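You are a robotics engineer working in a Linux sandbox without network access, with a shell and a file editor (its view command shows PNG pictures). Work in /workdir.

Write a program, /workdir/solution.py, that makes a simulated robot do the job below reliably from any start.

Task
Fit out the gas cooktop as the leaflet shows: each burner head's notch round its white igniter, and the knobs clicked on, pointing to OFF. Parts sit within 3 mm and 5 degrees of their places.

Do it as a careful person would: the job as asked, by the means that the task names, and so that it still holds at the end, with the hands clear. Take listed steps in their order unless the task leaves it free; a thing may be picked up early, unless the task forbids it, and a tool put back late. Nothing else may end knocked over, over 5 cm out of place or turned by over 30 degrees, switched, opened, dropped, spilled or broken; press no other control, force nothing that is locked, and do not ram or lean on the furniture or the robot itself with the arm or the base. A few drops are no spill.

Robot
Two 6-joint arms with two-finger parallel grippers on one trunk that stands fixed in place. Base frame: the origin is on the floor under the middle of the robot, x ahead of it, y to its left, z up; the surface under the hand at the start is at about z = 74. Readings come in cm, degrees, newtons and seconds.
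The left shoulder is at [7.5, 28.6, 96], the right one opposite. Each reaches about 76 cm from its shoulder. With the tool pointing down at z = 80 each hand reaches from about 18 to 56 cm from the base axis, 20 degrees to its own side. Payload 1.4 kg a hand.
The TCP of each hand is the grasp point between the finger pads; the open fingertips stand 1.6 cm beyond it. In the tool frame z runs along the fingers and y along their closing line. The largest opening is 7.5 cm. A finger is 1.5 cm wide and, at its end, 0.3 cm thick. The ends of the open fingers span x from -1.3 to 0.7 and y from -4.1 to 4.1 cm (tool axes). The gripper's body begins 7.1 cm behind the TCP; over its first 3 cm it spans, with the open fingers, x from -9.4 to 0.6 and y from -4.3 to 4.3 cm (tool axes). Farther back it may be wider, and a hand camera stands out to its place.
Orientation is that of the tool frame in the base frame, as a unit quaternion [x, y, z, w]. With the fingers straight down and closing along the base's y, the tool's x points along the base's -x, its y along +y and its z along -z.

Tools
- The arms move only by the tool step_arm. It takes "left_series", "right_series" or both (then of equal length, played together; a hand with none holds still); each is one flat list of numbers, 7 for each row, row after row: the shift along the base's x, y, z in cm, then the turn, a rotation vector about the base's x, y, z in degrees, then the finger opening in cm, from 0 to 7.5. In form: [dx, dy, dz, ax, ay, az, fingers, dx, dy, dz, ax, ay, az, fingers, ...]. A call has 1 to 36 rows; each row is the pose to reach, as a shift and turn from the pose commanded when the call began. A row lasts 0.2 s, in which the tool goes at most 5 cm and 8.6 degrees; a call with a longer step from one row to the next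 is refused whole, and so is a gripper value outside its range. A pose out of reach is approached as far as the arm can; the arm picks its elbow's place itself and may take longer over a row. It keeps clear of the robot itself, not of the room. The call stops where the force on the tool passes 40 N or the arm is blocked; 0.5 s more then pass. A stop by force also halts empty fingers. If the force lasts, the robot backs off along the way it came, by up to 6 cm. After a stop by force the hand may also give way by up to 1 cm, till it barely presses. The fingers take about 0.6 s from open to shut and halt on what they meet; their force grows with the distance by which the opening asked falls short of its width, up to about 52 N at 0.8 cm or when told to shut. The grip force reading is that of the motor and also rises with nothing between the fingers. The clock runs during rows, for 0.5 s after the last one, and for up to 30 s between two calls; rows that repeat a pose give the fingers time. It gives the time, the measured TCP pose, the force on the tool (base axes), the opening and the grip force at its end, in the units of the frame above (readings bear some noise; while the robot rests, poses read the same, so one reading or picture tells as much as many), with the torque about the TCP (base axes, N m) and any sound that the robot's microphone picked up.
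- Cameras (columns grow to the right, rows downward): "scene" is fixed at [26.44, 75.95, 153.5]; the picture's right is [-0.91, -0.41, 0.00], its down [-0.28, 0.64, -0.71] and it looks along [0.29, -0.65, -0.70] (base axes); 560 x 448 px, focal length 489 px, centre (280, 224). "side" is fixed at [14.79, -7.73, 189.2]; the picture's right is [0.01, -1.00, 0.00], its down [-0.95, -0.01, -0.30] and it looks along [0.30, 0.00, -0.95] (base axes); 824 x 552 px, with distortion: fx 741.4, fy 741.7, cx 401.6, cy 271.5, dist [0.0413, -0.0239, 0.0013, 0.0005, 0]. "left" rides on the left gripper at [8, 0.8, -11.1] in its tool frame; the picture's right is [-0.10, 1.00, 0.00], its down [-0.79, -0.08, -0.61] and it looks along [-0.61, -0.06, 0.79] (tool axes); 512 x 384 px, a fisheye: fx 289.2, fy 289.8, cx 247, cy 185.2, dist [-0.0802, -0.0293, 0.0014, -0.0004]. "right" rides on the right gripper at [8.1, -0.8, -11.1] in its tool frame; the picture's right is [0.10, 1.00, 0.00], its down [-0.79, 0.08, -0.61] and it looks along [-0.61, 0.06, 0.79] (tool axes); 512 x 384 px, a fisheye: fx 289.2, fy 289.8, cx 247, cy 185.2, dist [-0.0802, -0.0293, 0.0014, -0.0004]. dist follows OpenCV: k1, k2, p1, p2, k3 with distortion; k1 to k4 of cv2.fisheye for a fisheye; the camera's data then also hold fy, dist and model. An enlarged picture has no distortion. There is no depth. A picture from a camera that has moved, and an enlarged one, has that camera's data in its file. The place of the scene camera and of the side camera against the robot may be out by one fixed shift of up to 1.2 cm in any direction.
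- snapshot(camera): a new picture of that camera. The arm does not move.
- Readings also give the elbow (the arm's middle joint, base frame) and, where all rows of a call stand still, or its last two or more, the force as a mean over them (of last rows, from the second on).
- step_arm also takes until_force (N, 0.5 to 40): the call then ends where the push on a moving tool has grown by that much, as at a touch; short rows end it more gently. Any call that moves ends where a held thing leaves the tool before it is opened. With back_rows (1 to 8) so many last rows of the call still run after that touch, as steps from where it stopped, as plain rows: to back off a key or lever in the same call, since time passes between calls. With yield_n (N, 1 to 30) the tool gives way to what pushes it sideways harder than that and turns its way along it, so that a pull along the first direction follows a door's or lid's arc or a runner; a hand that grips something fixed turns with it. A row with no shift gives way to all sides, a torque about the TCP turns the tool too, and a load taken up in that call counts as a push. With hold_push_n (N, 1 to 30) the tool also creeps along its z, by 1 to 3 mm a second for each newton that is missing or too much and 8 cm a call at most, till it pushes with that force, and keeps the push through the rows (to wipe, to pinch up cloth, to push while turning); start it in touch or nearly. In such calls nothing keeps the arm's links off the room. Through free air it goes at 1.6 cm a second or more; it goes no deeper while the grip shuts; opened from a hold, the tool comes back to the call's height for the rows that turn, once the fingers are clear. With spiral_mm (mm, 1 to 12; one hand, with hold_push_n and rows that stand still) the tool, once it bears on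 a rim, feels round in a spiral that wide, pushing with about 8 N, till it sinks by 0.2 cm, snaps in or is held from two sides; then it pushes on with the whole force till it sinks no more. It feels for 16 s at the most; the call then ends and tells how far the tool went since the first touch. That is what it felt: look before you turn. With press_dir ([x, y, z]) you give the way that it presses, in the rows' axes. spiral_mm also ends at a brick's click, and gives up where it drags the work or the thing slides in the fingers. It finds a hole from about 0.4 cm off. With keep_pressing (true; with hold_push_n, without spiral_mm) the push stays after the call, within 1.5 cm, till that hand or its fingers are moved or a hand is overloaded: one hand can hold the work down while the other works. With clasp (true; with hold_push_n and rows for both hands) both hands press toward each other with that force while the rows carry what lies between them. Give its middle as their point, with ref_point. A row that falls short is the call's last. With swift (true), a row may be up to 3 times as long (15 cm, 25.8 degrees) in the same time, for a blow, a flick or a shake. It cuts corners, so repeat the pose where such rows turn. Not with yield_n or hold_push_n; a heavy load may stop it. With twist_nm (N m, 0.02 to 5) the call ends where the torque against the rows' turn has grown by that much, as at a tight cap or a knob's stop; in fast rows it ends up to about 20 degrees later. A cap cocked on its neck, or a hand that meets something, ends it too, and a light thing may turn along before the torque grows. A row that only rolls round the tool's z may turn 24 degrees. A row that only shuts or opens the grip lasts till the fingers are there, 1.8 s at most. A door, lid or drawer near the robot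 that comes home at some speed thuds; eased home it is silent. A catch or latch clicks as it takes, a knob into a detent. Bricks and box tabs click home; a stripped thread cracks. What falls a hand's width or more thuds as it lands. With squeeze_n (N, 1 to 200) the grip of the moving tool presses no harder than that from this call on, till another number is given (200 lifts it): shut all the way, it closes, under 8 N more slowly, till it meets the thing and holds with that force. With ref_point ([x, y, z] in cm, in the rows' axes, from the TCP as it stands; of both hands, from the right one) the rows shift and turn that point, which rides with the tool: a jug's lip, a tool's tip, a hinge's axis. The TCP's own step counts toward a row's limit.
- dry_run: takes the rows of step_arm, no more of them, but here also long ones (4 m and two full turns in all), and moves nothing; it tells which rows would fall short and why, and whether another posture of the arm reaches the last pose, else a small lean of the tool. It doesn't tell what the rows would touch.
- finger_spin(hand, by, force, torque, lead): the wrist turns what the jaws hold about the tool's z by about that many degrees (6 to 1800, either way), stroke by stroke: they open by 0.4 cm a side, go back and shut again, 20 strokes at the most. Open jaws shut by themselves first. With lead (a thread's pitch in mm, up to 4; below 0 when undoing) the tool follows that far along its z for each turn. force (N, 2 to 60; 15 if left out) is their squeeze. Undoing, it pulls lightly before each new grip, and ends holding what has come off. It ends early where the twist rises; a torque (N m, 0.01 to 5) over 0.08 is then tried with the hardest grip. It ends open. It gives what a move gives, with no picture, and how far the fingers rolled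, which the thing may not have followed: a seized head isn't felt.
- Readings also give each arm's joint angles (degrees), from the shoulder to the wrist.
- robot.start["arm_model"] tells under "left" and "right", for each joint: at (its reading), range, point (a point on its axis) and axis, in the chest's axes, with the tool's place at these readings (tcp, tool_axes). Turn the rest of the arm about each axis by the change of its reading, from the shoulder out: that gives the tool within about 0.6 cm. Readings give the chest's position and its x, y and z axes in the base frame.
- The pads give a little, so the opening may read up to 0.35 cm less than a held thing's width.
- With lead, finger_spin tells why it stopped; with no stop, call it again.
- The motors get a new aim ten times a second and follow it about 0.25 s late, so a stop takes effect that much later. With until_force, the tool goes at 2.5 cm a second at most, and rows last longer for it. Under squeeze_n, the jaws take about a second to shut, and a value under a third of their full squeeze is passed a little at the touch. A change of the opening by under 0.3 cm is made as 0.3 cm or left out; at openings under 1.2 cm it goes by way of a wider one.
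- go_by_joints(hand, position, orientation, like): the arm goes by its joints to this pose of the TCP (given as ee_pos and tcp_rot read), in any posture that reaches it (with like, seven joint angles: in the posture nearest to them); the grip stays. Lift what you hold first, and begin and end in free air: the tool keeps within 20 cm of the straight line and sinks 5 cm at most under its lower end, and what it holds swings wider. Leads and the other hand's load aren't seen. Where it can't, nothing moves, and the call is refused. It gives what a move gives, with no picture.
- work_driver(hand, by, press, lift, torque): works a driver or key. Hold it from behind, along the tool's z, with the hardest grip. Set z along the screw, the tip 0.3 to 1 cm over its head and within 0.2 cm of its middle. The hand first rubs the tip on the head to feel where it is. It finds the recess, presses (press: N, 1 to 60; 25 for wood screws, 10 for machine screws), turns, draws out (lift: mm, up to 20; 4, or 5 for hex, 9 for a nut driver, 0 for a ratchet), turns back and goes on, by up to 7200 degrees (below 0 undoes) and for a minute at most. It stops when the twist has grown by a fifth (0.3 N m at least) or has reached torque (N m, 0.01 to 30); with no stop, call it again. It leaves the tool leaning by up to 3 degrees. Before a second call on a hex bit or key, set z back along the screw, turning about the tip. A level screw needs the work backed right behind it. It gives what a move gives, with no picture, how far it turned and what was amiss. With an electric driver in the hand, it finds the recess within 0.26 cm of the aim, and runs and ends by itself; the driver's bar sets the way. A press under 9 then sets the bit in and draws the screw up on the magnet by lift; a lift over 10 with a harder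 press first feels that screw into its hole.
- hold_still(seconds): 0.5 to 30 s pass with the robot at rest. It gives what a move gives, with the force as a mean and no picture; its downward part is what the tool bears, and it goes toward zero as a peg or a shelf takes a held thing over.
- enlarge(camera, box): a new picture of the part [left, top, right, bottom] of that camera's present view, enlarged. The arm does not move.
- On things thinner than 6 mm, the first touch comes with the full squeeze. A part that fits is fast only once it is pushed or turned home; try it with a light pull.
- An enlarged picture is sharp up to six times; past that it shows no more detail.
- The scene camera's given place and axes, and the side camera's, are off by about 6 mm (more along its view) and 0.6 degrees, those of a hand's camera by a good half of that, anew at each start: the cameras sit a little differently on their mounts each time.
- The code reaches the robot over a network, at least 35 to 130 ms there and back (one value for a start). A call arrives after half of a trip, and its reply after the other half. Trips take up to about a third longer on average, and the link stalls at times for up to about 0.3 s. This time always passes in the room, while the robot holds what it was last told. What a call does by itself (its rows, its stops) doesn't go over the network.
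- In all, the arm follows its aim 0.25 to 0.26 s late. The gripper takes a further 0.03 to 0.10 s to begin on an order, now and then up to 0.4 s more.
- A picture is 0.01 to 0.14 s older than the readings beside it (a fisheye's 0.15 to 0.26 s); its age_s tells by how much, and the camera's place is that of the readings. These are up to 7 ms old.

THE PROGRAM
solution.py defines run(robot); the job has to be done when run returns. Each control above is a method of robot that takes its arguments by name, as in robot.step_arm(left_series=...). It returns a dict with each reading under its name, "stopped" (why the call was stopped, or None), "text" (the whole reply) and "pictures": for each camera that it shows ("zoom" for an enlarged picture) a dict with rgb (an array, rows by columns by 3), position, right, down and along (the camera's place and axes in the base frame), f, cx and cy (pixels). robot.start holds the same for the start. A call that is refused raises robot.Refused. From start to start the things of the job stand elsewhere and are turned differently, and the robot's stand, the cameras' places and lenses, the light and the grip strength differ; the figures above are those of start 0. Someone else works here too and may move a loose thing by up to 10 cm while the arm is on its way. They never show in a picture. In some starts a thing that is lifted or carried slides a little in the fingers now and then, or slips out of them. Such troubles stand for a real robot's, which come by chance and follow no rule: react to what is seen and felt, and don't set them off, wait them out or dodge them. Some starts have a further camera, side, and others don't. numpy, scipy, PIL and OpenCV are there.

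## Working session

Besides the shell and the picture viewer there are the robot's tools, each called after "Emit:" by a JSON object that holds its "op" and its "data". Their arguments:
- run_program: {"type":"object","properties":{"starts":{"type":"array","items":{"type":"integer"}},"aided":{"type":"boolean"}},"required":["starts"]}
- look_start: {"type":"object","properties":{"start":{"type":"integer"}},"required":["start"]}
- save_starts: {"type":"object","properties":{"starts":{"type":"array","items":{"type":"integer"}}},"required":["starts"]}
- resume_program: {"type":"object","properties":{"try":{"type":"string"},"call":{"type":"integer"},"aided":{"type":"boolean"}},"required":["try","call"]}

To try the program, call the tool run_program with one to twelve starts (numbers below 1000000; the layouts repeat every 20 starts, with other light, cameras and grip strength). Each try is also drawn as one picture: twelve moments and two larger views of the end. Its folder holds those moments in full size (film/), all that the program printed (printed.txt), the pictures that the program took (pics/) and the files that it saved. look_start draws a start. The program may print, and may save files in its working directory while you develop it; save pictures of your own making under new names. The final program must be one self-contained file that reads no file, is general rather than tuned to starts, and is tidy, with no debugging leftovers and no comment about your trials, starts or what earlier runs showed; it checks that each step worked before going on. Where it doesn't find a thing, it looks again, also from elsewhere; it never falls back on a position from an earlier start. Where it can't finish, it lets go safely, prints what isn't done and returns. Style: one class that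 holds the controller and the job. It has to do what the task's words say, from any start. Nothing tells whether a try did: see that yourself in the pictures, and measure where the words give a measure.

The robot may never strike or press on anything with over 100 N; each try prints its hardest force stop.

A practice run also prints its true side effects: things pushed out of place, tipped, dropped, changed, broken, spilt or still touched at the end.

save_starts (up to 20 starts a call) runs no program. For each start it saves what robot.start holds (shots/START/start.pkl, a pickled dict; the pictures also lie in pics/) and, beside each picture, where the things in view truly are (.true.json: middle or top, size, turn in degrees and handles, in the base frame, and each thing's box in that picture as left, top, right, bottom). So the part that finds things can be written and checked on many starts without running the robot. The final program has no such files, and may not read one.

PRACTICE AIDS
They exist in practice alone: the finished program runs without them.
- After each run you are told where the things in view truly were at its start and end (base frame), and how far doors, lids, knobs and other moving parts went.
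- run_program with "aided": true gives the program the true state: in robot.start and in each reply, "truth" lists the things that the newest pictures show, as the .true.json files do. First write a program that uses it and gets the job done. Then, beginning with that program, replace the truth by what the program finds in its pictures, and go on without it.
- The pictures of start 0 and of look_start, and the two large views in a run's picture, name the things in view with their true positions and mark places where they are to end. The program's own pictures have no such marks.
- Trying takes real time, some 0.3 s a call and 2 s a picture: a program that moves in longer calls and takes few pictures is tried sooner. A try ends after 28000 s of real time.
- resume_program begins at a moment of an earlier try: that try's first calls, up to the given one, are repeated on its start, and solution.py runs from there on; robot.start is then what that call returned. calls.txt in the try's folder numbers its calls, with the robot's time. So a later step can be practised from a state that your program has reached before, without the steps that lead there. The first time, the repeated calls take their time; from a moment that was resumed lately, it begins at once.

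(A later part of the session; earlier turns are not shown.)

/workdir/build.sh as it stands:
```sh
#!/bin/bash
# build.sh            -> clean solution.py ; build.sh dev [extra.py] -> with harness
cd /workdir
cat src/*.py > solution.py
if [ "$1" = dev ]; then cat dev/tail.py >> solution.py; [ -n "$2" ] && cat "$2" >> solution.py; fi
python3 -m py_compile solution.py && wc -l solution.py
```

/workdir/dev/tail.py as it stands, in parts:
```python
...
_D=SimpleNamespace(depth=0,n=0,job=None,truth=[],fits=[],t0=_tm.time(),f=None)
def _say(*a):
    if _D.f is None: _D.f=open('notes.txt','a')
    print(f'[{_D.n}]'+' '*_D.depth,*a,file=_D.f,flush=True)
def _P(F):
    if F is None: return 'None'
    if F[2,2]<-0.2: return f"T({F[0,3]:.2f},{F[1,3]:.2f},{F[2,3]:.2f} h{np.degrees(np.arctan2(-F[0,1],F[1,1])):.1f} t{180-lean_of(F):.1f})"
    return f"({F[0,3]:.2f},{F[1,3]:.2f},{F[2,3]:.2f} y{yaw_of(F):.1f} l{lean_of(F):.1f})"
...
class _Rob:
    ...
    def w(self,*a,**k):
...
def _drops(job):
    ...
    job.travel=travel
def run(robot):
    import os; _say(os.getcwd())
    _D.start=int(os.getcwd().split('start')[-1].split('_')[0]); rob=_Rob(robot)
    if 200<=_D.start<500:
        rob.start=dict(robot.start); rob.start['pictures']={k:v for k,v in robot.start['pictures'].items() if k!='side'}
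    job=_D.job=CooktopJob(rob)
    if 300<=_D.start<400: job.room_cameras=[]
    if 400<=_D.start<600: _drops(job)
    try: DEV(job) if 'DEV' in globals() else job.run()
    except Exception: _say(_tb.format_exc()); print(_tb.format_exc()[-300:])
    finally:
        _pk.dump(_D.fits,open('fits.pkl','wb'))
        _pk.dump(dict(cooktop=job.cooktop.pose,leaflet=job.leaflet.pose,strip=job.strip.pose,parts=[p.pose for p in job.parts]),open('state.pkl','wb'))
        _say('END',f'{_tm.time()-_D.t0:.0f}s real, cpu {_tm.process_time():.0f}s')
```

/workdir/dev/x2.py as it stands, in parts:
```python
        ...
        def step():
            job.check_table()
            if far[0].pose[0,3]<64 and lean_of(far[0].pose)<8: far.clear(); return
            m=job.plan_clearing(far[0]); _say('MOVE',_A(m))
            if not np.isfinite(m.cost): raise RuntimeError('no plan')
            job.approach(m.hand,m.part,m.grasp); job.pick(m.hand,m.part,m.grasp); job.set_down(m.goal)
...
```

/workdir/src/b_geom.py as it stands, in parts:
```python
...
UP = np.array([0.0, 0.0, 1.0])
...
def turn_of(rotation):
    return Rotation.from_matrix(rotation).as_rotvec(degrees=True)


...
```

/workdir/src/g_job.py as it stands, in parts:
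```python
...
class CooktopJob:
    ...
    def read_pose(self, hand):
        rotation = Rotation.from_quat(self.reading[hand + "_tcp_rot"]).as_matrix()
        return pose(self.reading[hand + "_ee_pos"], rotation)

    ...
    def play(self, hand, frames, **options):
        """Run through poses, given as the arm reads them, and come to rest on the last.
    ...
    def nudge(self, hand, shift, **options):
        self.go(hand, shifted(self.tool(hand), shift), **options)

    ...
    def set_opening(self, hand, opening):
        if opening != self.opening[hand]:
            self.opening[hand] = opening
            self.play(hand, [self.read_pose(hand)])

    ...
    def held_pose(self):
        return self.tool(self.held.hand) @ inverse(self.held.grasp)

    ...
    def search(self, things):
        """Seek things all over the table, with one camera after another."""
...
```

Emit:
{"op": "run_program", "data": {"starts": [5005,710,711,712,713,714,715,716,717,718,719,725], "aided": true}}

```text
start 5005: the program ran to its end; ended at 788 s after 527 calls; force stops 0; side effects: none; picture: runs/031_start5005/film.png
truly, at the start (base frame, cm): large burner head middle [53.4, 35.0, 75.3], turned 54.0 degrees; large flame ring middle [52.2, -41.3, 74.7], turned -83.0 degrees; large burner cap middle [43.8, -36.2, 74.7], turned -99.0 degrees; burner grate middle [75.9, 40.6, 76.9], turned 129.0 degrees; small burner head middle [34.0, 19.8, 75.2], turned -18.0 degrees; small flame ring middle [68.4, -23.0, 74.7], turned -173.0 degrees; small burner cap middle [42.4, -11.0, 74.7], turned 30.0 degrees; burner grate middle [76.7, -36.4, 76.9], turned 15.0 degrees; control knob middle [69.4, 26.1, 75.2], turned -93.0 degrees; control knob middle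 [40.6, 23.5, 75.2], turned -11.0 degrees
truly, at the end (base frame, cm): large burner head middle [62.6, 13.0, 78.9], turned -90.0 degrees; large flame ring middle [62.6, 12.9, 80.3], turned -53.0 degrees; large burner cap middle [62.5, 12.9, 81.1], turned -90.0 degrees; burner grate middle [62.6, 13.0, 80.5], turned 90.0 degrees; small burner head middle [62.6, -7.0, 78.9], turned -90.0 degrees; small flame ring middle [62.5, -7.0, 80.3], turned -163.0 degrees; small burner cap middle [62.5, -7.0, 81.1], turned 69.0 degrees; burner grate middle [62.5, -7.0, 80.5], turned 0.0 degrees; control knob middle [50.2, 7.5, 78.9], turned -90.0 degrees; control knob middle [50.2, -1.5, 78.9], turned -90.0 degrees

start 710: the program ran to its end; ended at 767 s after 472 calls; force stops 0; side effects: none; picture: runs/031_start710/film.png
truly, at the start (base frame, cm): large burner head middle [26.5, 27.5, 75.2], turned 77.0 degrees; large flame ring middle [31.3, -3.1, 74.7], turned -34.0 degrees; large burner cap middle [48.1, -32.8, 74.7], turned -173.0 degrees; burner grate middle [70.0, 37.0, 76.9], turned 169.0 degrees; small burner head middle [48.3, 47.4, 75.2], turned 174.0 degrees; small flame ring middle [42.2, -23.4, 74.7], turned 159.0 degrees; small burner cap middle [42.0, -41.8, 74.7], turned -110.0 degrees; burner grate middle [63.1, -32.5, 76.9], turned -104.0 degrees; control knob middle [39.5, 22.9, 75.2], turned 92.0 degrees; control knob middle [37.5, 30.4, 75.2], turned -91.0 degrees
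truly, at the end (base frame, cm): large burner head middle [57.6, 13.0, 78.9], turned -90.0 degrees; large flame ring middle [57.6, 13.1, 80.3], turned 46.0 degrees; large burner cap middle [57.7, 13.2, 81.1], turned -84.0 degrees; burner grate middle [57.6, 13.0, 80.5], turned -180.0 degrees; small burner head middle [57.6, -7.0, 78.9], turned -90.0 degrees; small flame ring middle [57.6, -6.9, 80.3], turned 109.0 degrees; small burner cap middle [57.7, -6.9, 81.1], turned -11.0 degrees; burner grate middle [57.6, -7.1, 80.5], turned -90.0 degrees; control knob middle [45.2, -1.5, 78.9], turned -89.0 degrees; control knob middle [45.2, 7.5, 78.9], turned -89.0 degrees
Trouble: the left arm was stopped: stopped in row 4 (left hand): the held thing left the tool; the commanded pose is now the measured one

start 711: the program ran to its end; ended at 685 s after 449 calls; force stops 0; side effects: none; picture: runs/031_start711/film.png
truly, at the start (base frame, cm): large burner head middle [36.0, 10.0, 75.2], turned -132.0 degrees; large flame ring middle [31.5, -24.9, 74.7], turned -172.0 degrees; large burner cap middle [45.4, -47.9, 74.7], turned -161.0 degrees; burner grate middle [74.4, 33.7, 76.9], turned -51.0 degrees; small burner head middle [50.5, 24.4, 75.2], turned 149.0 degrees; small flame ring middle [31.5, -13.1, 74.7], turned 18.0 degrees; small burner cap middle [52.5, -26.3, 74.7], turned 177.0 degrees; burner grate middle [75.4, -36.5, 76.9], turned -140.0 degrees; control knob middle [35.7, 23.4, 75.2], turned -140.0 degrees; control knob middle [53.5, 40.5, 75.2], turned 40.0 degrees
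truly, at the end (base frame, cm): large burner head middle [57.6, 8.0, 78.9], turned -90.0 degrees; large flame ring middle [57.6, 8.1, 80.3], turned -122.0 degrees; large burner cap middle [57.7, 8.1, 81.1], turned -140.0 degrees; burner grate middle [57.6, 8.0, 80.5], turned -90.0 degrees; small burner head middle [57.5, -12.0, 78.9], turned -90.0 degrees; small flame ring middle [57.6, -12.0, 80.3], turned 37.0 degrees; small burner cap middle [57.6, -11.9, 81.1], turned 128.0 degrees; burner grate middle [57.6, -12.0, 80.5], turned -90.0 degrees; control knob middle [45.2, -6.5, 78.9], turned -90.0 degrees; control knob middle [45.2, 2.5, 78.9], turned -90.0 degrees
Trouble: the left arm was stopped: stopped in row 4 (left hand): the held thing left the tool; the commanded pose is now the measured one
Trouble: the right arm was stopped: stopped in row 7 (right hand): the held thing left the tool; the commanded pose is now the measured one
Trouble: the right arm was stopped: stopped in row 6 (right hand): the held thing left the tool; the commanded pose is now the measured one

start 712: the program ran to its end; ended at 699 s after 454 calls; force stops 0; side effects: none; picture: runs/031_start712/film.png
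truly, at the start (base frame, cm): large burner head middle [50.3, 39.3, 75.2], turned 83.0 degrees; large flame ring middle [35.1, -8.9, 74.7], turned 57.0 degrees; large burner cap middle [54.5, -38.6, 74.7], turned -139.0 degrees; burner grate middle [73.2, 38.4, 76.9], turned -95.0 degrees; small burner head middle [42.1, 26.5, 75.3], turned -25.0 degrees; small flame ring middle [41.6, -37.6, 74.7], turned -126.0 degrees; small burner cap middle [59.2, -24.5, 74.7], turned 65.0 degrees; burner grate middle [74.2, -34.7, 76.9], turned 96.0 degrees; control knob middle [32.1, -0.7, 75.2], turned 131.0 degrees; control knob middle [59.2, 43.1, 75.2], turned -43.0 degrees
truly, at the end (base frame, cm): large burner head middle [57.6, 13.0, 78.9], turned -90.0 degrees; large flame ring middle [57.6, 13.1, 80.3], turned 117.0 degrees; large burner cap middle [57.6, 13.1, 81.1], turned -59.0 degrees; burner grate middle [57.6, 12.9, 80.5], turned -90.0 degrees; small burner head middle [57.6, -7.0, 78.9], turned -90.0 degrees; small flame ring middle [57.5, -6.9, 80.3], turned -37.0 degrees; small burner cap middle [57.5, -6.9, 81.1], turned 84.0 degrees; burner grate middle [57.6, -7.0, 80.5], turned 90.0 degrees; control knob middle [45.2, -1.5, 78.9], turned -90.0 degrees; control knob middle [45.2, 7.5, 78.9], turned -90.0 degrees
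Trouble: the left arm was stopped: stopped in row 13 (left hand): the held thing left the tool; the commanded pose is now the measured one

start 713: the program ran to its end; ended at 699 s after 479 calls; force stops 0; side effects: none; picture: runs/031_start713/film.png
truly, at the start (base frame, cm): large burner head middle [31.9, 12.8, 75.2], turned -3.0 degrees; large flame ring middle [29.3, -4.7, 74.7], turned 159.0 degrees; large burner cap middle [59.9, -20.6, 74.7], turned -176.0 degrees; burner grate middle [67.6, 51.2, 76.9], turned -121.0 degrees; small burner head middle [47.5, 47.5, 75.3], turned -130.0 degrees; small flame ring middle [52.5, -38.2, 74.7], turned -38.0 degrees; small burner cap middle [37.0, 4.0, 74.7], turned -93.0 degrees; burner grate middle [78.8, -28.4, 76.9], turned -161.0 degrees; control knob middle [41.3, 40.6, 75.2], turned 88.0 degrees; control knob middle [28.0, 26.2, 75.2], turned 29.0 degrees
truly, at the end (base frame, cm): large burner head middle [57.5, 17.9, 78.9], turned -90.0 degrees; large flame ring middle [57.6, 17.9, 80.3], turned -160.0 degrees; large burner cap middle [57.5, 17.9, 81.1], turned 165.0 degrees; burner grate middle [57.6, 18.0, 80.5], turned -180.0 degrees; small burner head middle [57.6, -2.0, 78.9], turned -90.0 degrees; small flame ring middle [57.6, -2.0, 80.3], turned -28.0 degrees; small burner cap middle [57.6, -2.0, 81.1], turned -143.0 degrees; burner grate middle [57.5, -2.1, 80.5], turned 180.0 degrees; control knob middle [45.2, 12.5, 78.9], turned -91.0 degrees; control knob middle [45.2, 3.5, 78.9], turned -90.0 degrees
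Trouble: the small burner head is not where it was
Trouble: the left arm was stopped: stopped in row 7 (left hand): the held thing left the tool; the commanded pose is now the measured one
Trouble: the left arm was stopped: stopped in row 7 (left hand): the held thing left the tool; the commanded pose is now the measured one

start 714: the program ran to its end; ended at 627 s after 416 calls; force stops 0; side effects: none; picture: runs/031_start714/film.png
truly, at the start (base frame, cm): large burner head middle [45.8, 32.5, 75.3], turned -31.0 degrees; large flame ring middle [45.3, -41.6, 74.7], turned -109.0 degrees; large burner cap middle [50.1, -32.3, 74.7], turned 55.0 degrees; burner grate middle [66.7, 32.0, 76.9], turned 46.0 degrees; small burner head middle [36.5, 10.1, 75.2], turned -131.0 degrees; small flame ring middle [54.6, -45.3, 74.7], turned 86.0 degrees; small burner cap middle [42.8, -51.2, 74.7], turned 35.0 degrees; burner grate middle [76.9, -43.1, 76.9], turned -48.0 degrees; control knob middle [55.5, 16.1, 75.2], turned 108.0 degrees; control knob middle [35.1, 19.0, 75.2], turned 124.0 degrees
truly, at the end (base frame, cm): large burner head middle [57.6, 3.0, 78.9], turned -90.0 degrees; large flame ring middle [57.6, 3.0, 80.3], turned -109.0 degrees; large burner cap middle [57.7, 3.0, 81.1], turned 34.0 degrees; burner grate middle [57.6, 2.9, 80.5], turned 0.0 degrees; small burner head middle [57.5, -17.0, 78.9], turned -90.0 degrees; small flame ring middle [57.5, -17.0, 80.3], turned 116.0 degrees; small burner cap middle [57.5, -17.1, 81.1], turned 125.0 degrees; burner grate middle [57.6, -17.0, 80.5], turned 0.0 degrees; control knob middle [45.2, -11.5, 78.9], turned -90.0 degrees; control knob middle [45.2, -2.5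, 78.9], turned -89.0 degrees

start 715: the program ran to its end; ended at 576 s after 381 calls; force stops 0; side effects: none; picture: runs/031_start715/film.png
truly, at the start (base frame, cm): large burner head middle [38.7, -6.9, 75.2], turned -162.0 degrees; large flame ring middle [33.4, -33.3, 74.7], turned 47.0 degrees; large burner cap middle [35.9, -16.3, 74.7], turned 115.0 degrees; burner grate middle [77.3, 26.4, 76.9], turned 95.0 degrees; small burner head middle [35.5, 6.1, 75.2], turned -135.0 degrees; small flame ring middle [40.0, -47.6, 74.7], turned 61.0 degrees; small burner cap middle [58.3, -37.6, 74.7], turned 80.0 degrees; burner grate middle [74.8, -45.6, 76.9], turned -53.0 degrees; control knob middle [58.8, 22.5, 75.2], turned -104.0 degrees; control knob middle [46.2, 19.2, 75.2], turned -5.0 degrees
truly, at the end (base frame, cm): large burner head middle [62.6, 3.0, 78.9], turned -90.0 degrees; large flame ring middle [62.6, 3.0, 80.3], turned 17.0 degrees; large burner cap middle [62.6, 3.0, 81.1], turned 146.0 degrees; burner grate middle [62.5, 3.0, 80.5], turned 90.0 degrees; small burner head middle [62.5, -17.0, 78.9], turned -90.0 degrees; small flame ring middle [62.6, -17.0, 80.3], turned 52.0 degrees; small burner cap middle [62.7, -17.0, 81.1], turned 110.0 degrees; burner grate middle [62.4, -17.0, 80.5], turned 0.0 degrees; control knob middle [50.2, -11.5, 78.9], turned -90.0 degrees; control knob middle [50.2, -2.5, 78.9], turned -91.0 degrees

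start 716: the program ran to its end; ended at 688 s after 447 calls; force stops 0; side effects: none; picture: runs/031_start716/film.png
truly, at the start (base frame, cm): large burner head middle [32.6, 7.4, 75.2], turned -32.0 degrees; large flame ring middle [53.4, -43.5, 74.7], turned 66.0 degrees; large burner cap middle [34.6, -29.7, 74.7], turned 56.0 degrees; burner grate middle [71.7, 31.1, 76.9], turned 150.0 degrees; small burner head middle [53.4, 21.7, 75.2], turned -33.0 degrees; small flame ring middle [44.7, -39.1, 74.7], turned 158.0 degrees; small burner cap middle [61.4, -53.8, 74.7], turned 174.0 degrees; burner grate middle [73.3, -41.4, 76.9], turned -178.0 degrees; control knob middle [34.9, 18.1, 75.2], turned 14.0 degrees; control knob middle [45.3, 39.3, 75.2], turned -85.0 degrees
truly, at the end (base frame, cm): large burner head middle [57.5, 3.1, 78.9], turned -90.0 degrees; large flame ring middle [57.6, 3.0, 80.3], turned 145.0 degrees; large burner cap middle [57.6, 3.0, 81.1], turned 93.0 degrees; burner grate middle [57.6, 3.1, 80.5], turned -180.0 degrees; small burner head middle [57.6, -17.0, 78.9], turned -90.0 degrees; small flame ring middle [57.5, -17.0, 80.3], turned -112.0 degrees; small burner cap middle [57.5, -17.1, 81.1], turned -147.0 degrees; burner grate middle [57.6, -17.0, 80.5], turned 180.0 degrees; control knob middle [45.2, -11.5, 78.9], turned -89.0 degrees; control knob middle [45.2, -2.5, 78.9], turned -90.0 degrees
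Trouble: the right arm was stopped: stopped in row 10 (right hand): the held thing left the tool; the commanded pose is now the measured one
Trouble: the left arm was stopped: stopped in row 5 (left hand): the held thing left the tool; the commanded pose is now the measured one

start 717: the program ran to its end; ended at 736 s after 491 calls; force stops 0; side effects: none; picture: runs/031_start717/film.png
truly, at the start (base frame, cm): large burner head middle [49.9, 37.0, 75.3], turned -100.0 degrees; large flame ring middle [36.9, 3.1, 74.7], turned -169.0 degrees; large burner cap middle [65.7, -36.9, 74.7], turned -3.0 degrees; burner grate middle [65.5, 41.0, 76.9], turned 16.0 degrees; small burner head middle [46.7, 52.4, 75.2], turned -26.0 degrees; small flame ring middle [53.1, -35.2, 74.7], turned 5.0 degrees; small burner cap middle [32.4, -22.2, 74.7], turned 115.0 degrees; burner grate middle [61.6, -21.9, 76.9], turned -102.0 degrees; control knob middle [31.4, 10.3, 75.2], turned -132.0 degrees; control knob middle [30.9, 32.0, 75.2], turned -171.0 degrees
truly, at the end (base frame, cm): large burner head middle [57.5, 18.1, 78.9], turned -90.0 degrees; large flame ring middle [57.5, 18.1, 80.3], turned 172.0 degrees; large burner cap middle [57.5, 18.0, 81.1], turned 8.0 degrees; burner grate middle [57.5, 18.0, 80.5], turned 1.0 degrees; small burner head middle [57.6, -2.0, 78.9], turned -90.0 degrees; small flame ring middle [57.5, -2.0, 80.3], turned 75.0 degrees; small burner cap middle [57.5, -1.9, 81.1], turned 66.0 degrees; burner grate middle [57.4, -1.9, 80.5], turned -90.0 degrees; control knob middle [45.2, 3.5, 78.9], turned -90.0 degrees; control knob middle [45.2, 12.5, 78.9], turned -90.0 degrees
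Trouble: the right arm was stopped: stopped in row 7 (right hand): the held thing left the tool; the commanded pose is now the measured one
Trouble: the right arm was stopped: stopped in row 5 (right hand): the held thing left the tool; the commanded pose is now the measured one

start 718: the program ran to its end; ended at 612 s after 421 calls; force stops 0; side effects: none; picture: runs/031_start718/film.png
truly, at the start (base frame, cm): large burner head middle [30.6, 25.9, 75.2], turned 165.0 degrees; large flame ring middle [45.3, -20.6, 74.7], turned 75.0 degrees; large burner cap middle [45.3, -39.7, 74.7], turned 39.0 degrees; burner grate middle [68.7, 42.8, 76.9], turned -93.0 degrees; small burner head middle [50.0, 35.3, 75.2], turned 180.0 degrees; small flame ring middle [38.0, -2.8, 74.7], turned 71.0 degrees; small burner cap middle [36.6, -13.6, 74.7], turned 162.0 degrees; burner grate middle [79.2, -30.9, 76.9], turned -179.0 degrees; control knob middle [31.8, 9.0, 75.2], turned -86.0 degrees; control knob middle [40.5, 44.1, 75.2], turned 116.0 degrees
truly, at the end (base frame, cm): large burner head middle [57.6, 13.0, 78.9], turned -90.0 degrees; large flame ring middle [57.6, 13.1, 80.3], turned 45.0 degrees; large burner cap middle [57.5, 13.0, 81.1], turned 138.0 degrees; burner grate middle [57.6, 12.9, 80.5], turned -90.0 degrees; small burner head middle [57.5, -7.0, 78.9], turned -90.0 degrees; small flame ring middle [57.4, -6.9, 80.3], turned 101.0 degrees; small burner cap middle [57.5, -6.9, 81.1], turned -149.0 degrees; burner grate middle [57.6, -6.9, 80.5], turned -180.0 degrees; control knob middle [45.2, -1.5, 78.9], turned -89.0 degrees; control knob middle [45.2, 7.5, 78.9], turned -90.0 degrees

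start 719: the program ran to its end; ended at 682 s after 461 calls; force stops 0; side effects: none; picture: runs/031_start719/film.png
truly, at the start (base frame, cm): large burner head middle [33.8, -4.1, 75.2], turned 73.0 degrees; large flame ring middle [46.2, -41.0, 74.7], turned -136.0 degrees; large burner cap middle [29.9, -28.4, 74.7], turned 23.0 degrees; burner grate middle [66.3, 24.6, 76.9], turned 0.0 degrees; small burner head middle [42.7, 26.4, 75.3], turned -46.0 degrees; small flame ring middle [37.2, -16.3, 74.7], turned 118.0 degrees; small burner cap middle [58.0, -36.2, 74.7], turned 47.0 degrees; burner grate middle [62.8, -52.7, 76.9], turned 20.0 degrees; control knob middle [51.2, 39.5, 75.2], turned 5.0 degrees; control knob middle [30.8, 16.4, 75.2], turned -14.0 degrees
truly, at the end (base frame, cm): large burner head middle [57.6, 3.0, 78.9], turned -90.0 degrees; large flame ring middle [57.7, 2.9, 80.3], turned -138.0 degrees; large burner cap middle [57.7, 2.9, 81.1], turned 63.0 degrees; burner grate middle [57.4, 3.0, 80.5], turned 0.0 degrees; small burner head middle [57.5, -17.0, 78.9], turned -90.0 degrees; small flame ring middle [57.5, -17.1, 80.3], turned 168.0 degrees; small burner cap middle [57.5, -17.1, 81.1], turned 67.0 degrees; burner grate middle [57.5, -16.9, 80.5], turned 0.0 degrees; control knob middle [45.2, -2.5, 78.9], turned -91.0 degrees; control knob middle [45.2, -11.5, 78.9], turned -90.0 degrees

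start 725: the program ran to its end; ended at 923 s after 574 calls; force stops 0; side effects: none; picture: runs/031_start725/film.png
truly, at the start (base frame, cm): large burner head middle [53.4, 35.0, 75.3], turned 54.0 degrees; large flame ring middle [52.2, -41.3, 74.7], turned -83.0 degrees; large burner cap middle [43.9, -36.2, 74.7], turned -99.0 degrees; burner grate middle [75.9, 40.7, 76.9], turned 129.0 degrees; small burner head middle [34.0, 19.8, 75.2], turned -18.0 degrees; small flame ring middle [68.4, -22.9, 74.7], turned -172.0 degrees; small burner cap middle [42.4, -11.0, 74.7], turned 30.0 degrees; burner grate middle [76.7, -36.4, 76.9], turned 15.0 degrees; control knob middle [69.4, 26.1, 75.2], turned -93.0 degrees; control knob middle [40.6, 23.5, 75.2], turned -11.0 degrees
truly, at the end (base frame, cm): large burner head middle [62.6, 13.0, 78.9], turned -90.0 degrees; large flame ring middle [62.7, 13.0, 80.3], turned -53.0 degrees; large burner cap middle [62.7, 13.0, 81.1], turned -76.0 degrees; burner grate middle [62.6, 12.9, 80.5], turned 90.0 degrees; small burner head middle [62.5, -7.0, 78.9], turned -90.0 degrees; small flame ring middle [62.5, -7.0, 80.3], turned -163.0 degrees; small burner cap middle [62.4, -7.0, 81.1], turned 71.0 degrees; burner grate middle [62.6, -7.0, 80.5], turned 0.0 degrees; control knob middle [50.2, 7.5, 78.9], turned -89.0 degrees; control knob middle [50.2, -1.5, 78.9], turned -90.0 degrees
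Trouble: the left arm was stopped: stopped in row 6 (left hand): the held thing left the tool; the commanded pose is now the measured one
Trouble: the right arm was stopped: stopped in row 7 (right hand): the held thing left the tool; the commanded pose is now the measured one
Trouble: the left arm was stopped: stopped in row 6 (left hand): the held thing left the tool; the commanded pose is now the measured one
```

```bash
cd /workdir && cat > dev/slips.py <<'E'
import glob,re,sys,numpy as np
rows=[]
for pat in sys.argv[1:]:
  for f in sorted(glob.glob(f'/workdir/runs/{pat}*/notes.txt')):
    L=open(f).read().split('\n')
    for i,l in enumerate(L):
        if '~' in l and 'left the tool' in l:
            row=re.search(r'row (\d+)',l).group(1); w=re.search(r' w([\d.]+)/',l).group(1)
            nm=None;P=Q=None
            for m in L[i+1:i+400]:
                if P is None and 'unconfirmed' in m:
                    g=re.search(r"\('([a-z ]+)', '\(([-\d.]+),([-\d.]+),([-\d.]+) y[-\d.]+ l([\d.]+)\)', True",m)
                    if g: nm=g.group(1);P=np.array(g.groups()[1:],float)
                if P is not None and 'FOUND' in m and nm in m:
                    g=re.search(r"\(([-\d.]+),([-\d.]+),([-\d.]+) y[-\d.]+ l([\d.]+)\)",m); Q=np.array(g.groups(),float); break
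            if Q is None: print(f.split('/')[3],nm,'row',row,'w',w,P,'NOT FOUND'); continue
            print(f"{f.split('/')[3]:14s} {nm:18s} row {row:>2s} w{w:5s} from {P[0]:5.1f},{P[1]:6.1f} h{P[2]-74:4.1f}  moved {np.hypot(*(Q-P)[:2]):4.1f} z{Q[2]-74:4.1f} lean {Q[3]:.0f}")
E
python3 dev/slips.py 02[3-8] 031
```

```text
023_start402   small burner head  row  4 w0.0   from  30.7,  41.2 h 8.5  moved  0.2 z 0.0 lean 0
023_start402   large flame ring   row  4 w0.0   from  32.5,   5.9 h 8.1  moved  0.3 z 0.0 lean 0
023_start402   small flame ring   row  5 w0.0   from  59.5, -14.4 h 9.2  moved  5.3 z 0.0 lean 0
023_start402   large burner cap   row  5 w0.0   from  32.5, -41.4 h 9.6  moved  0.7 z 0.0 lean 0
023_start402   small burner cap   row  3 w0.0   from  35.9, -29.3 h-1.8  moved  2.4 z 2.2 lean 90
023_start402   small burner cap   row 24 w0.0   from  35.9, -29.3 h-1.8  moved  2.4 z 2.2 lean 90
023_start427   large burner head  row  4 w0.0   from  34.1,  -5.0 h 6.0  moved  1.3 z 0.0 lean 0
023_start427   small burner cap   row  7 w0.0   from  44.7, -29.0 h10.2  moved  8.3 z 0.0 lean 0
025_start222   burner grate       row  7 w0.0   from  69.5, -20.8 h12.5  moved  4.7 z 0.0 lean 0Traceback (most recent call last):
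  File "/workdir/dev/slips.py", line 15, in <module>
    g=re.search(r"\(([-\d.]+),([-\d.]+),([-\d.]+) y[-\d.]+ l([\d.]+)\)",m); Q=np.array(g.groups(),float); break
                                                                                       ^^^^^^^^
AttributeError: 'NoneType' object has no attribute 'groups'
```

```bash
cd /workdir && sed -i 's|g=re.search(r"\\((\[-\\d.\]+),(\[-\\d.\]+),(\[-\\d.\]+) y\[-\\d.\]+ l(\[\\d.\]+)\\)",m)|g=re.search(r"\\(([-\\d.]+),([-\\d.]+),([-\\d.]+) [yh][-\\d.]+ [lt]([\\d.]+)\\)",m)|' dev/slips.py && python3 dev/slips.py 02[5-8] 031
```

```text
025_start222   burner grate       row  7 w0.0   from  69.5, -20.8 h12.5  moved  4.7 z 0.0 lean 0
025_start402   large burner head  row  7 w0.0   from  32.6,  23.2 h 7.5  moved  9.3 z 2.5 lean 0
025_start402   large burner cap   row  7 w0.0   from  42.9, -19.3 h10.0  moved  3.6 z 0.0 lean 0
025_start403   control knob       row 10 w0.0   from  37.5,  -1.5 h 7.5  moved  3.1 z 2.4 lean 0
027_start221   small burner head  row  1 w0.0   from  46.5,  39.2 h 3.4  moved  0.3 z 0.4 lean 35
027_start221   small burner head  row  5 w0.0   from  49.8,   5.2 h 8.4  moved  6.3 z 2.5 lean 0
027_start225   large flame ring   row  4 w0.94  from  40.0,   0.0 h-0.0  moved  0.7 z 0.0 lean 0
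027_start225   small flame ring   row  4 w0.0   from  68.3, -22.8 h 8.3  moved  0.2 z 0.0 lean 0
027_start225   control knob       row  3 w0.0   from  69.1,  26.5 h 5.8  moved  0.2 z 0.0 lean 0
027_start233   small burner head  row  2 w0.0   from  36.0,  18.0 h 2.7  moved  0.6 z 0.0 lean 0
027_start233   burner grate       row  4 w0.0   from  80.0, -29.3 h 9.4  moved  1.8 z 0.0 lean 0
028_start621   small burner head  row 13 w0.0   from  38.6,  20.4 h 3.8  moved  4.0 z 0.4 lean 34
028_start621   large flame ring   row  7 w0.0   from  39.9, -18.0 h 1.5  moved  0.5 z 0.0 lean 0
028_start621   large burner cap   row 16 w0.0   from  40.2, -11.9 h 2.9  moved  1.6 z 0.0 lean 0
028_start632   small flame ring   row 10 w0.0   from  54.0, -19.1 h 9.2  moved  5.0 z 0.0 lean 0
028_start632   small burner cap   row  5 w0.0   from  58.6, -24.1 h 9.0  moved  0.7 z 0.0 lean 0
028_start632   small burner cap   row  5 w0.0   from  58.4, -23.3 h 9.0  moved  0.1 z 0.0 lean 0
028_start634   large burner head  row  4 w2.87  from  46.5,  32.0 h 2.2  moved  0.9 z 0.3 lean 26
028_start635   small burner cap   row  5 w0.0   from  58.2, -36.9 h 9.3  moved  5.1 z 1.4 lean 1
028_start635   small burner cap   row  8 w0.0   from  43.1, -32.3 h10.8  moved  5.8 z 0.0 lean 0
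028_start635   small burner cap   row  6 w0.0   from  43.1, -32.3 h10.8  moved  5.8 z 0.0 lean 0
028_start636   large burner cap   row  5 w0.0   from  33.6, -29.5 h 9.2  moved  0.1 z 0.0 lean 0
028_start636   small burner cap   row  4 w0.0   from  61.2, -53.4 h 8.9  moved  1.0 z 0.0 lean 0
028_start638   burner grate       row  5 w0.0   from  68.2,  43.0 h 9.6  moved  2.2 z 0.0 lean 0
028_start638   burner grate       row  6 w0.0   from  70.8, -27.5 h12.8  moved  3.0 z 0.0 lean 0
031_start710   small burner head  row  4 w0.0   from  49.1,  46.9 h 6.2  moved  0.8 z 0.0 lean 0
031_start711   small burner head  row  4 w0.0   from  36.0,   5.8 h 2.7  moved  1.5 z 0.0 lean 0
031_start711   small flame ring   row  7 w0.0   from  42.7, -11.1 h 9.0  moved  3.7 z 0.0 lean 0
031_start711   burner grate       row  6 w0.0   from  64.7, -35.4 h12.8  moved  2.7 z 0.0 lean 0
031_start712   control knob       row 13 w0.0   from  38.9,  -2.0 h 7.9  moved  1.6 z 0.0 lean 0
031_start713   large flame ring   row  7 w0.0   from  42.3,   2.0 h 8.9  moved  5.1 z 0.0 lean 0
031_start713   burner grate       row  7 w0.0   from  61.0,  40.6 h12.0  moved  5.5 z 0.0 lean 0
031_start716   control knob       row 10 w0.0   from  40.4,  -0.9 h 7.2  moved  6.1 z 2.5 lean 1
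031_start716 None row 5 w 0.0 None NOT FOUND
031_start717   small burner cap   row  7 w0.0   from  43.9, -14.0 h10.3  moved  5.1 z 1.4 lean 0
031_start717   small burner cap   row  5 w0.0   from  36.0, -23.0 h 4.6  moved  0.7 z 2.2 lean 90
031_start725   large burner head  row  6 w0.0   from  49.6,  30.0 h 8.6  moved 10.6 z 2.5 lean 1
031_start725   large burner cap   row  7 w0.0   from  37.4, -19.9 h 2.9  moved  7.7 z 0.0 lean 0
031_start725   burner grate       row  6 w0.0   from  75.5,  40.1 h10.2  moved  2.6 z 0.0 lean 0
```

```bash
cd /workdir && python3 - <<'E'
p='dev/tail.py'
s=open(p).read()
s=s.replace('''def run(robot):
''','''def _drops2(job):
    rnd=np.random.default_rng(_D.start); done=set(); trav=job.travel; play=job.play; st={'k':None}
    def travel(hand,goal):
        part=job.held
        if part is not None and id(part) not in done:
            done.add(id(part)); st['k']=int(rnd.choice([3,4,5,6,6,7,7,8,9,10,12,15]))
        try: return trav(hand,goal)
        finally: st['k']=None
    def play2(hand,frames,**o):
        k=st['k']
        if k is None: return play(hand,frames,**o)
        if len(frames)<k: st['k']=max(1,k-len(frames)); return play(hand,frames,**o)
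        st['k']=None; O=job.read_pose(hand); job.parked.discard(hand)
        rows=[[*(F[:3,3]-O[:3,3]),*turn_of(F[:3,:3]@O[:3,:3].T),0.0 if i<k-1 else 7.5] for i,F in enumerate(frames[:k+1])]
        job.reading=job.robot.step_arm(**{hand+'_series':np.ravel(rows).tolist()})
        _say('DROP',job.held.kind.name,'row',k,_P(job.held_pose()))
        job.opening[hand]=7.5; job.nudge(hand,UP*2); job.set_opening(hand,0.0)
        raise RuntimeError('fd')
    job.travel=travel; job.play=play2
    att=job.attempt
    def attempt(step,*a):
        try: step(*a)
        except (RuntimeError,ValueError,cv2.error,job.robot.Refused) as t:
            if str(t)!='fd': print('T:',str(t).replace('; the commanded pose is now the measured one','').replace('arm was stopped: stopped in ',''))
            return False
        return True
    job.attempt=attempt
def run(robot):
''')
s=s.replace('''    if 400<=_D.start<600: _drops(job)
''','''    if 400<=_D.start<600: _drops(job)
    if 800<=_D.start<1000: _drops2(job)
''')
s=s.replace("if 200<=_D.start<500:","if 200<=_D.start<500 or 900<=_D.start<1000:")
open(p,'w').write(s)
E
./build.sh dev
```

```text
2329 solution.py
```

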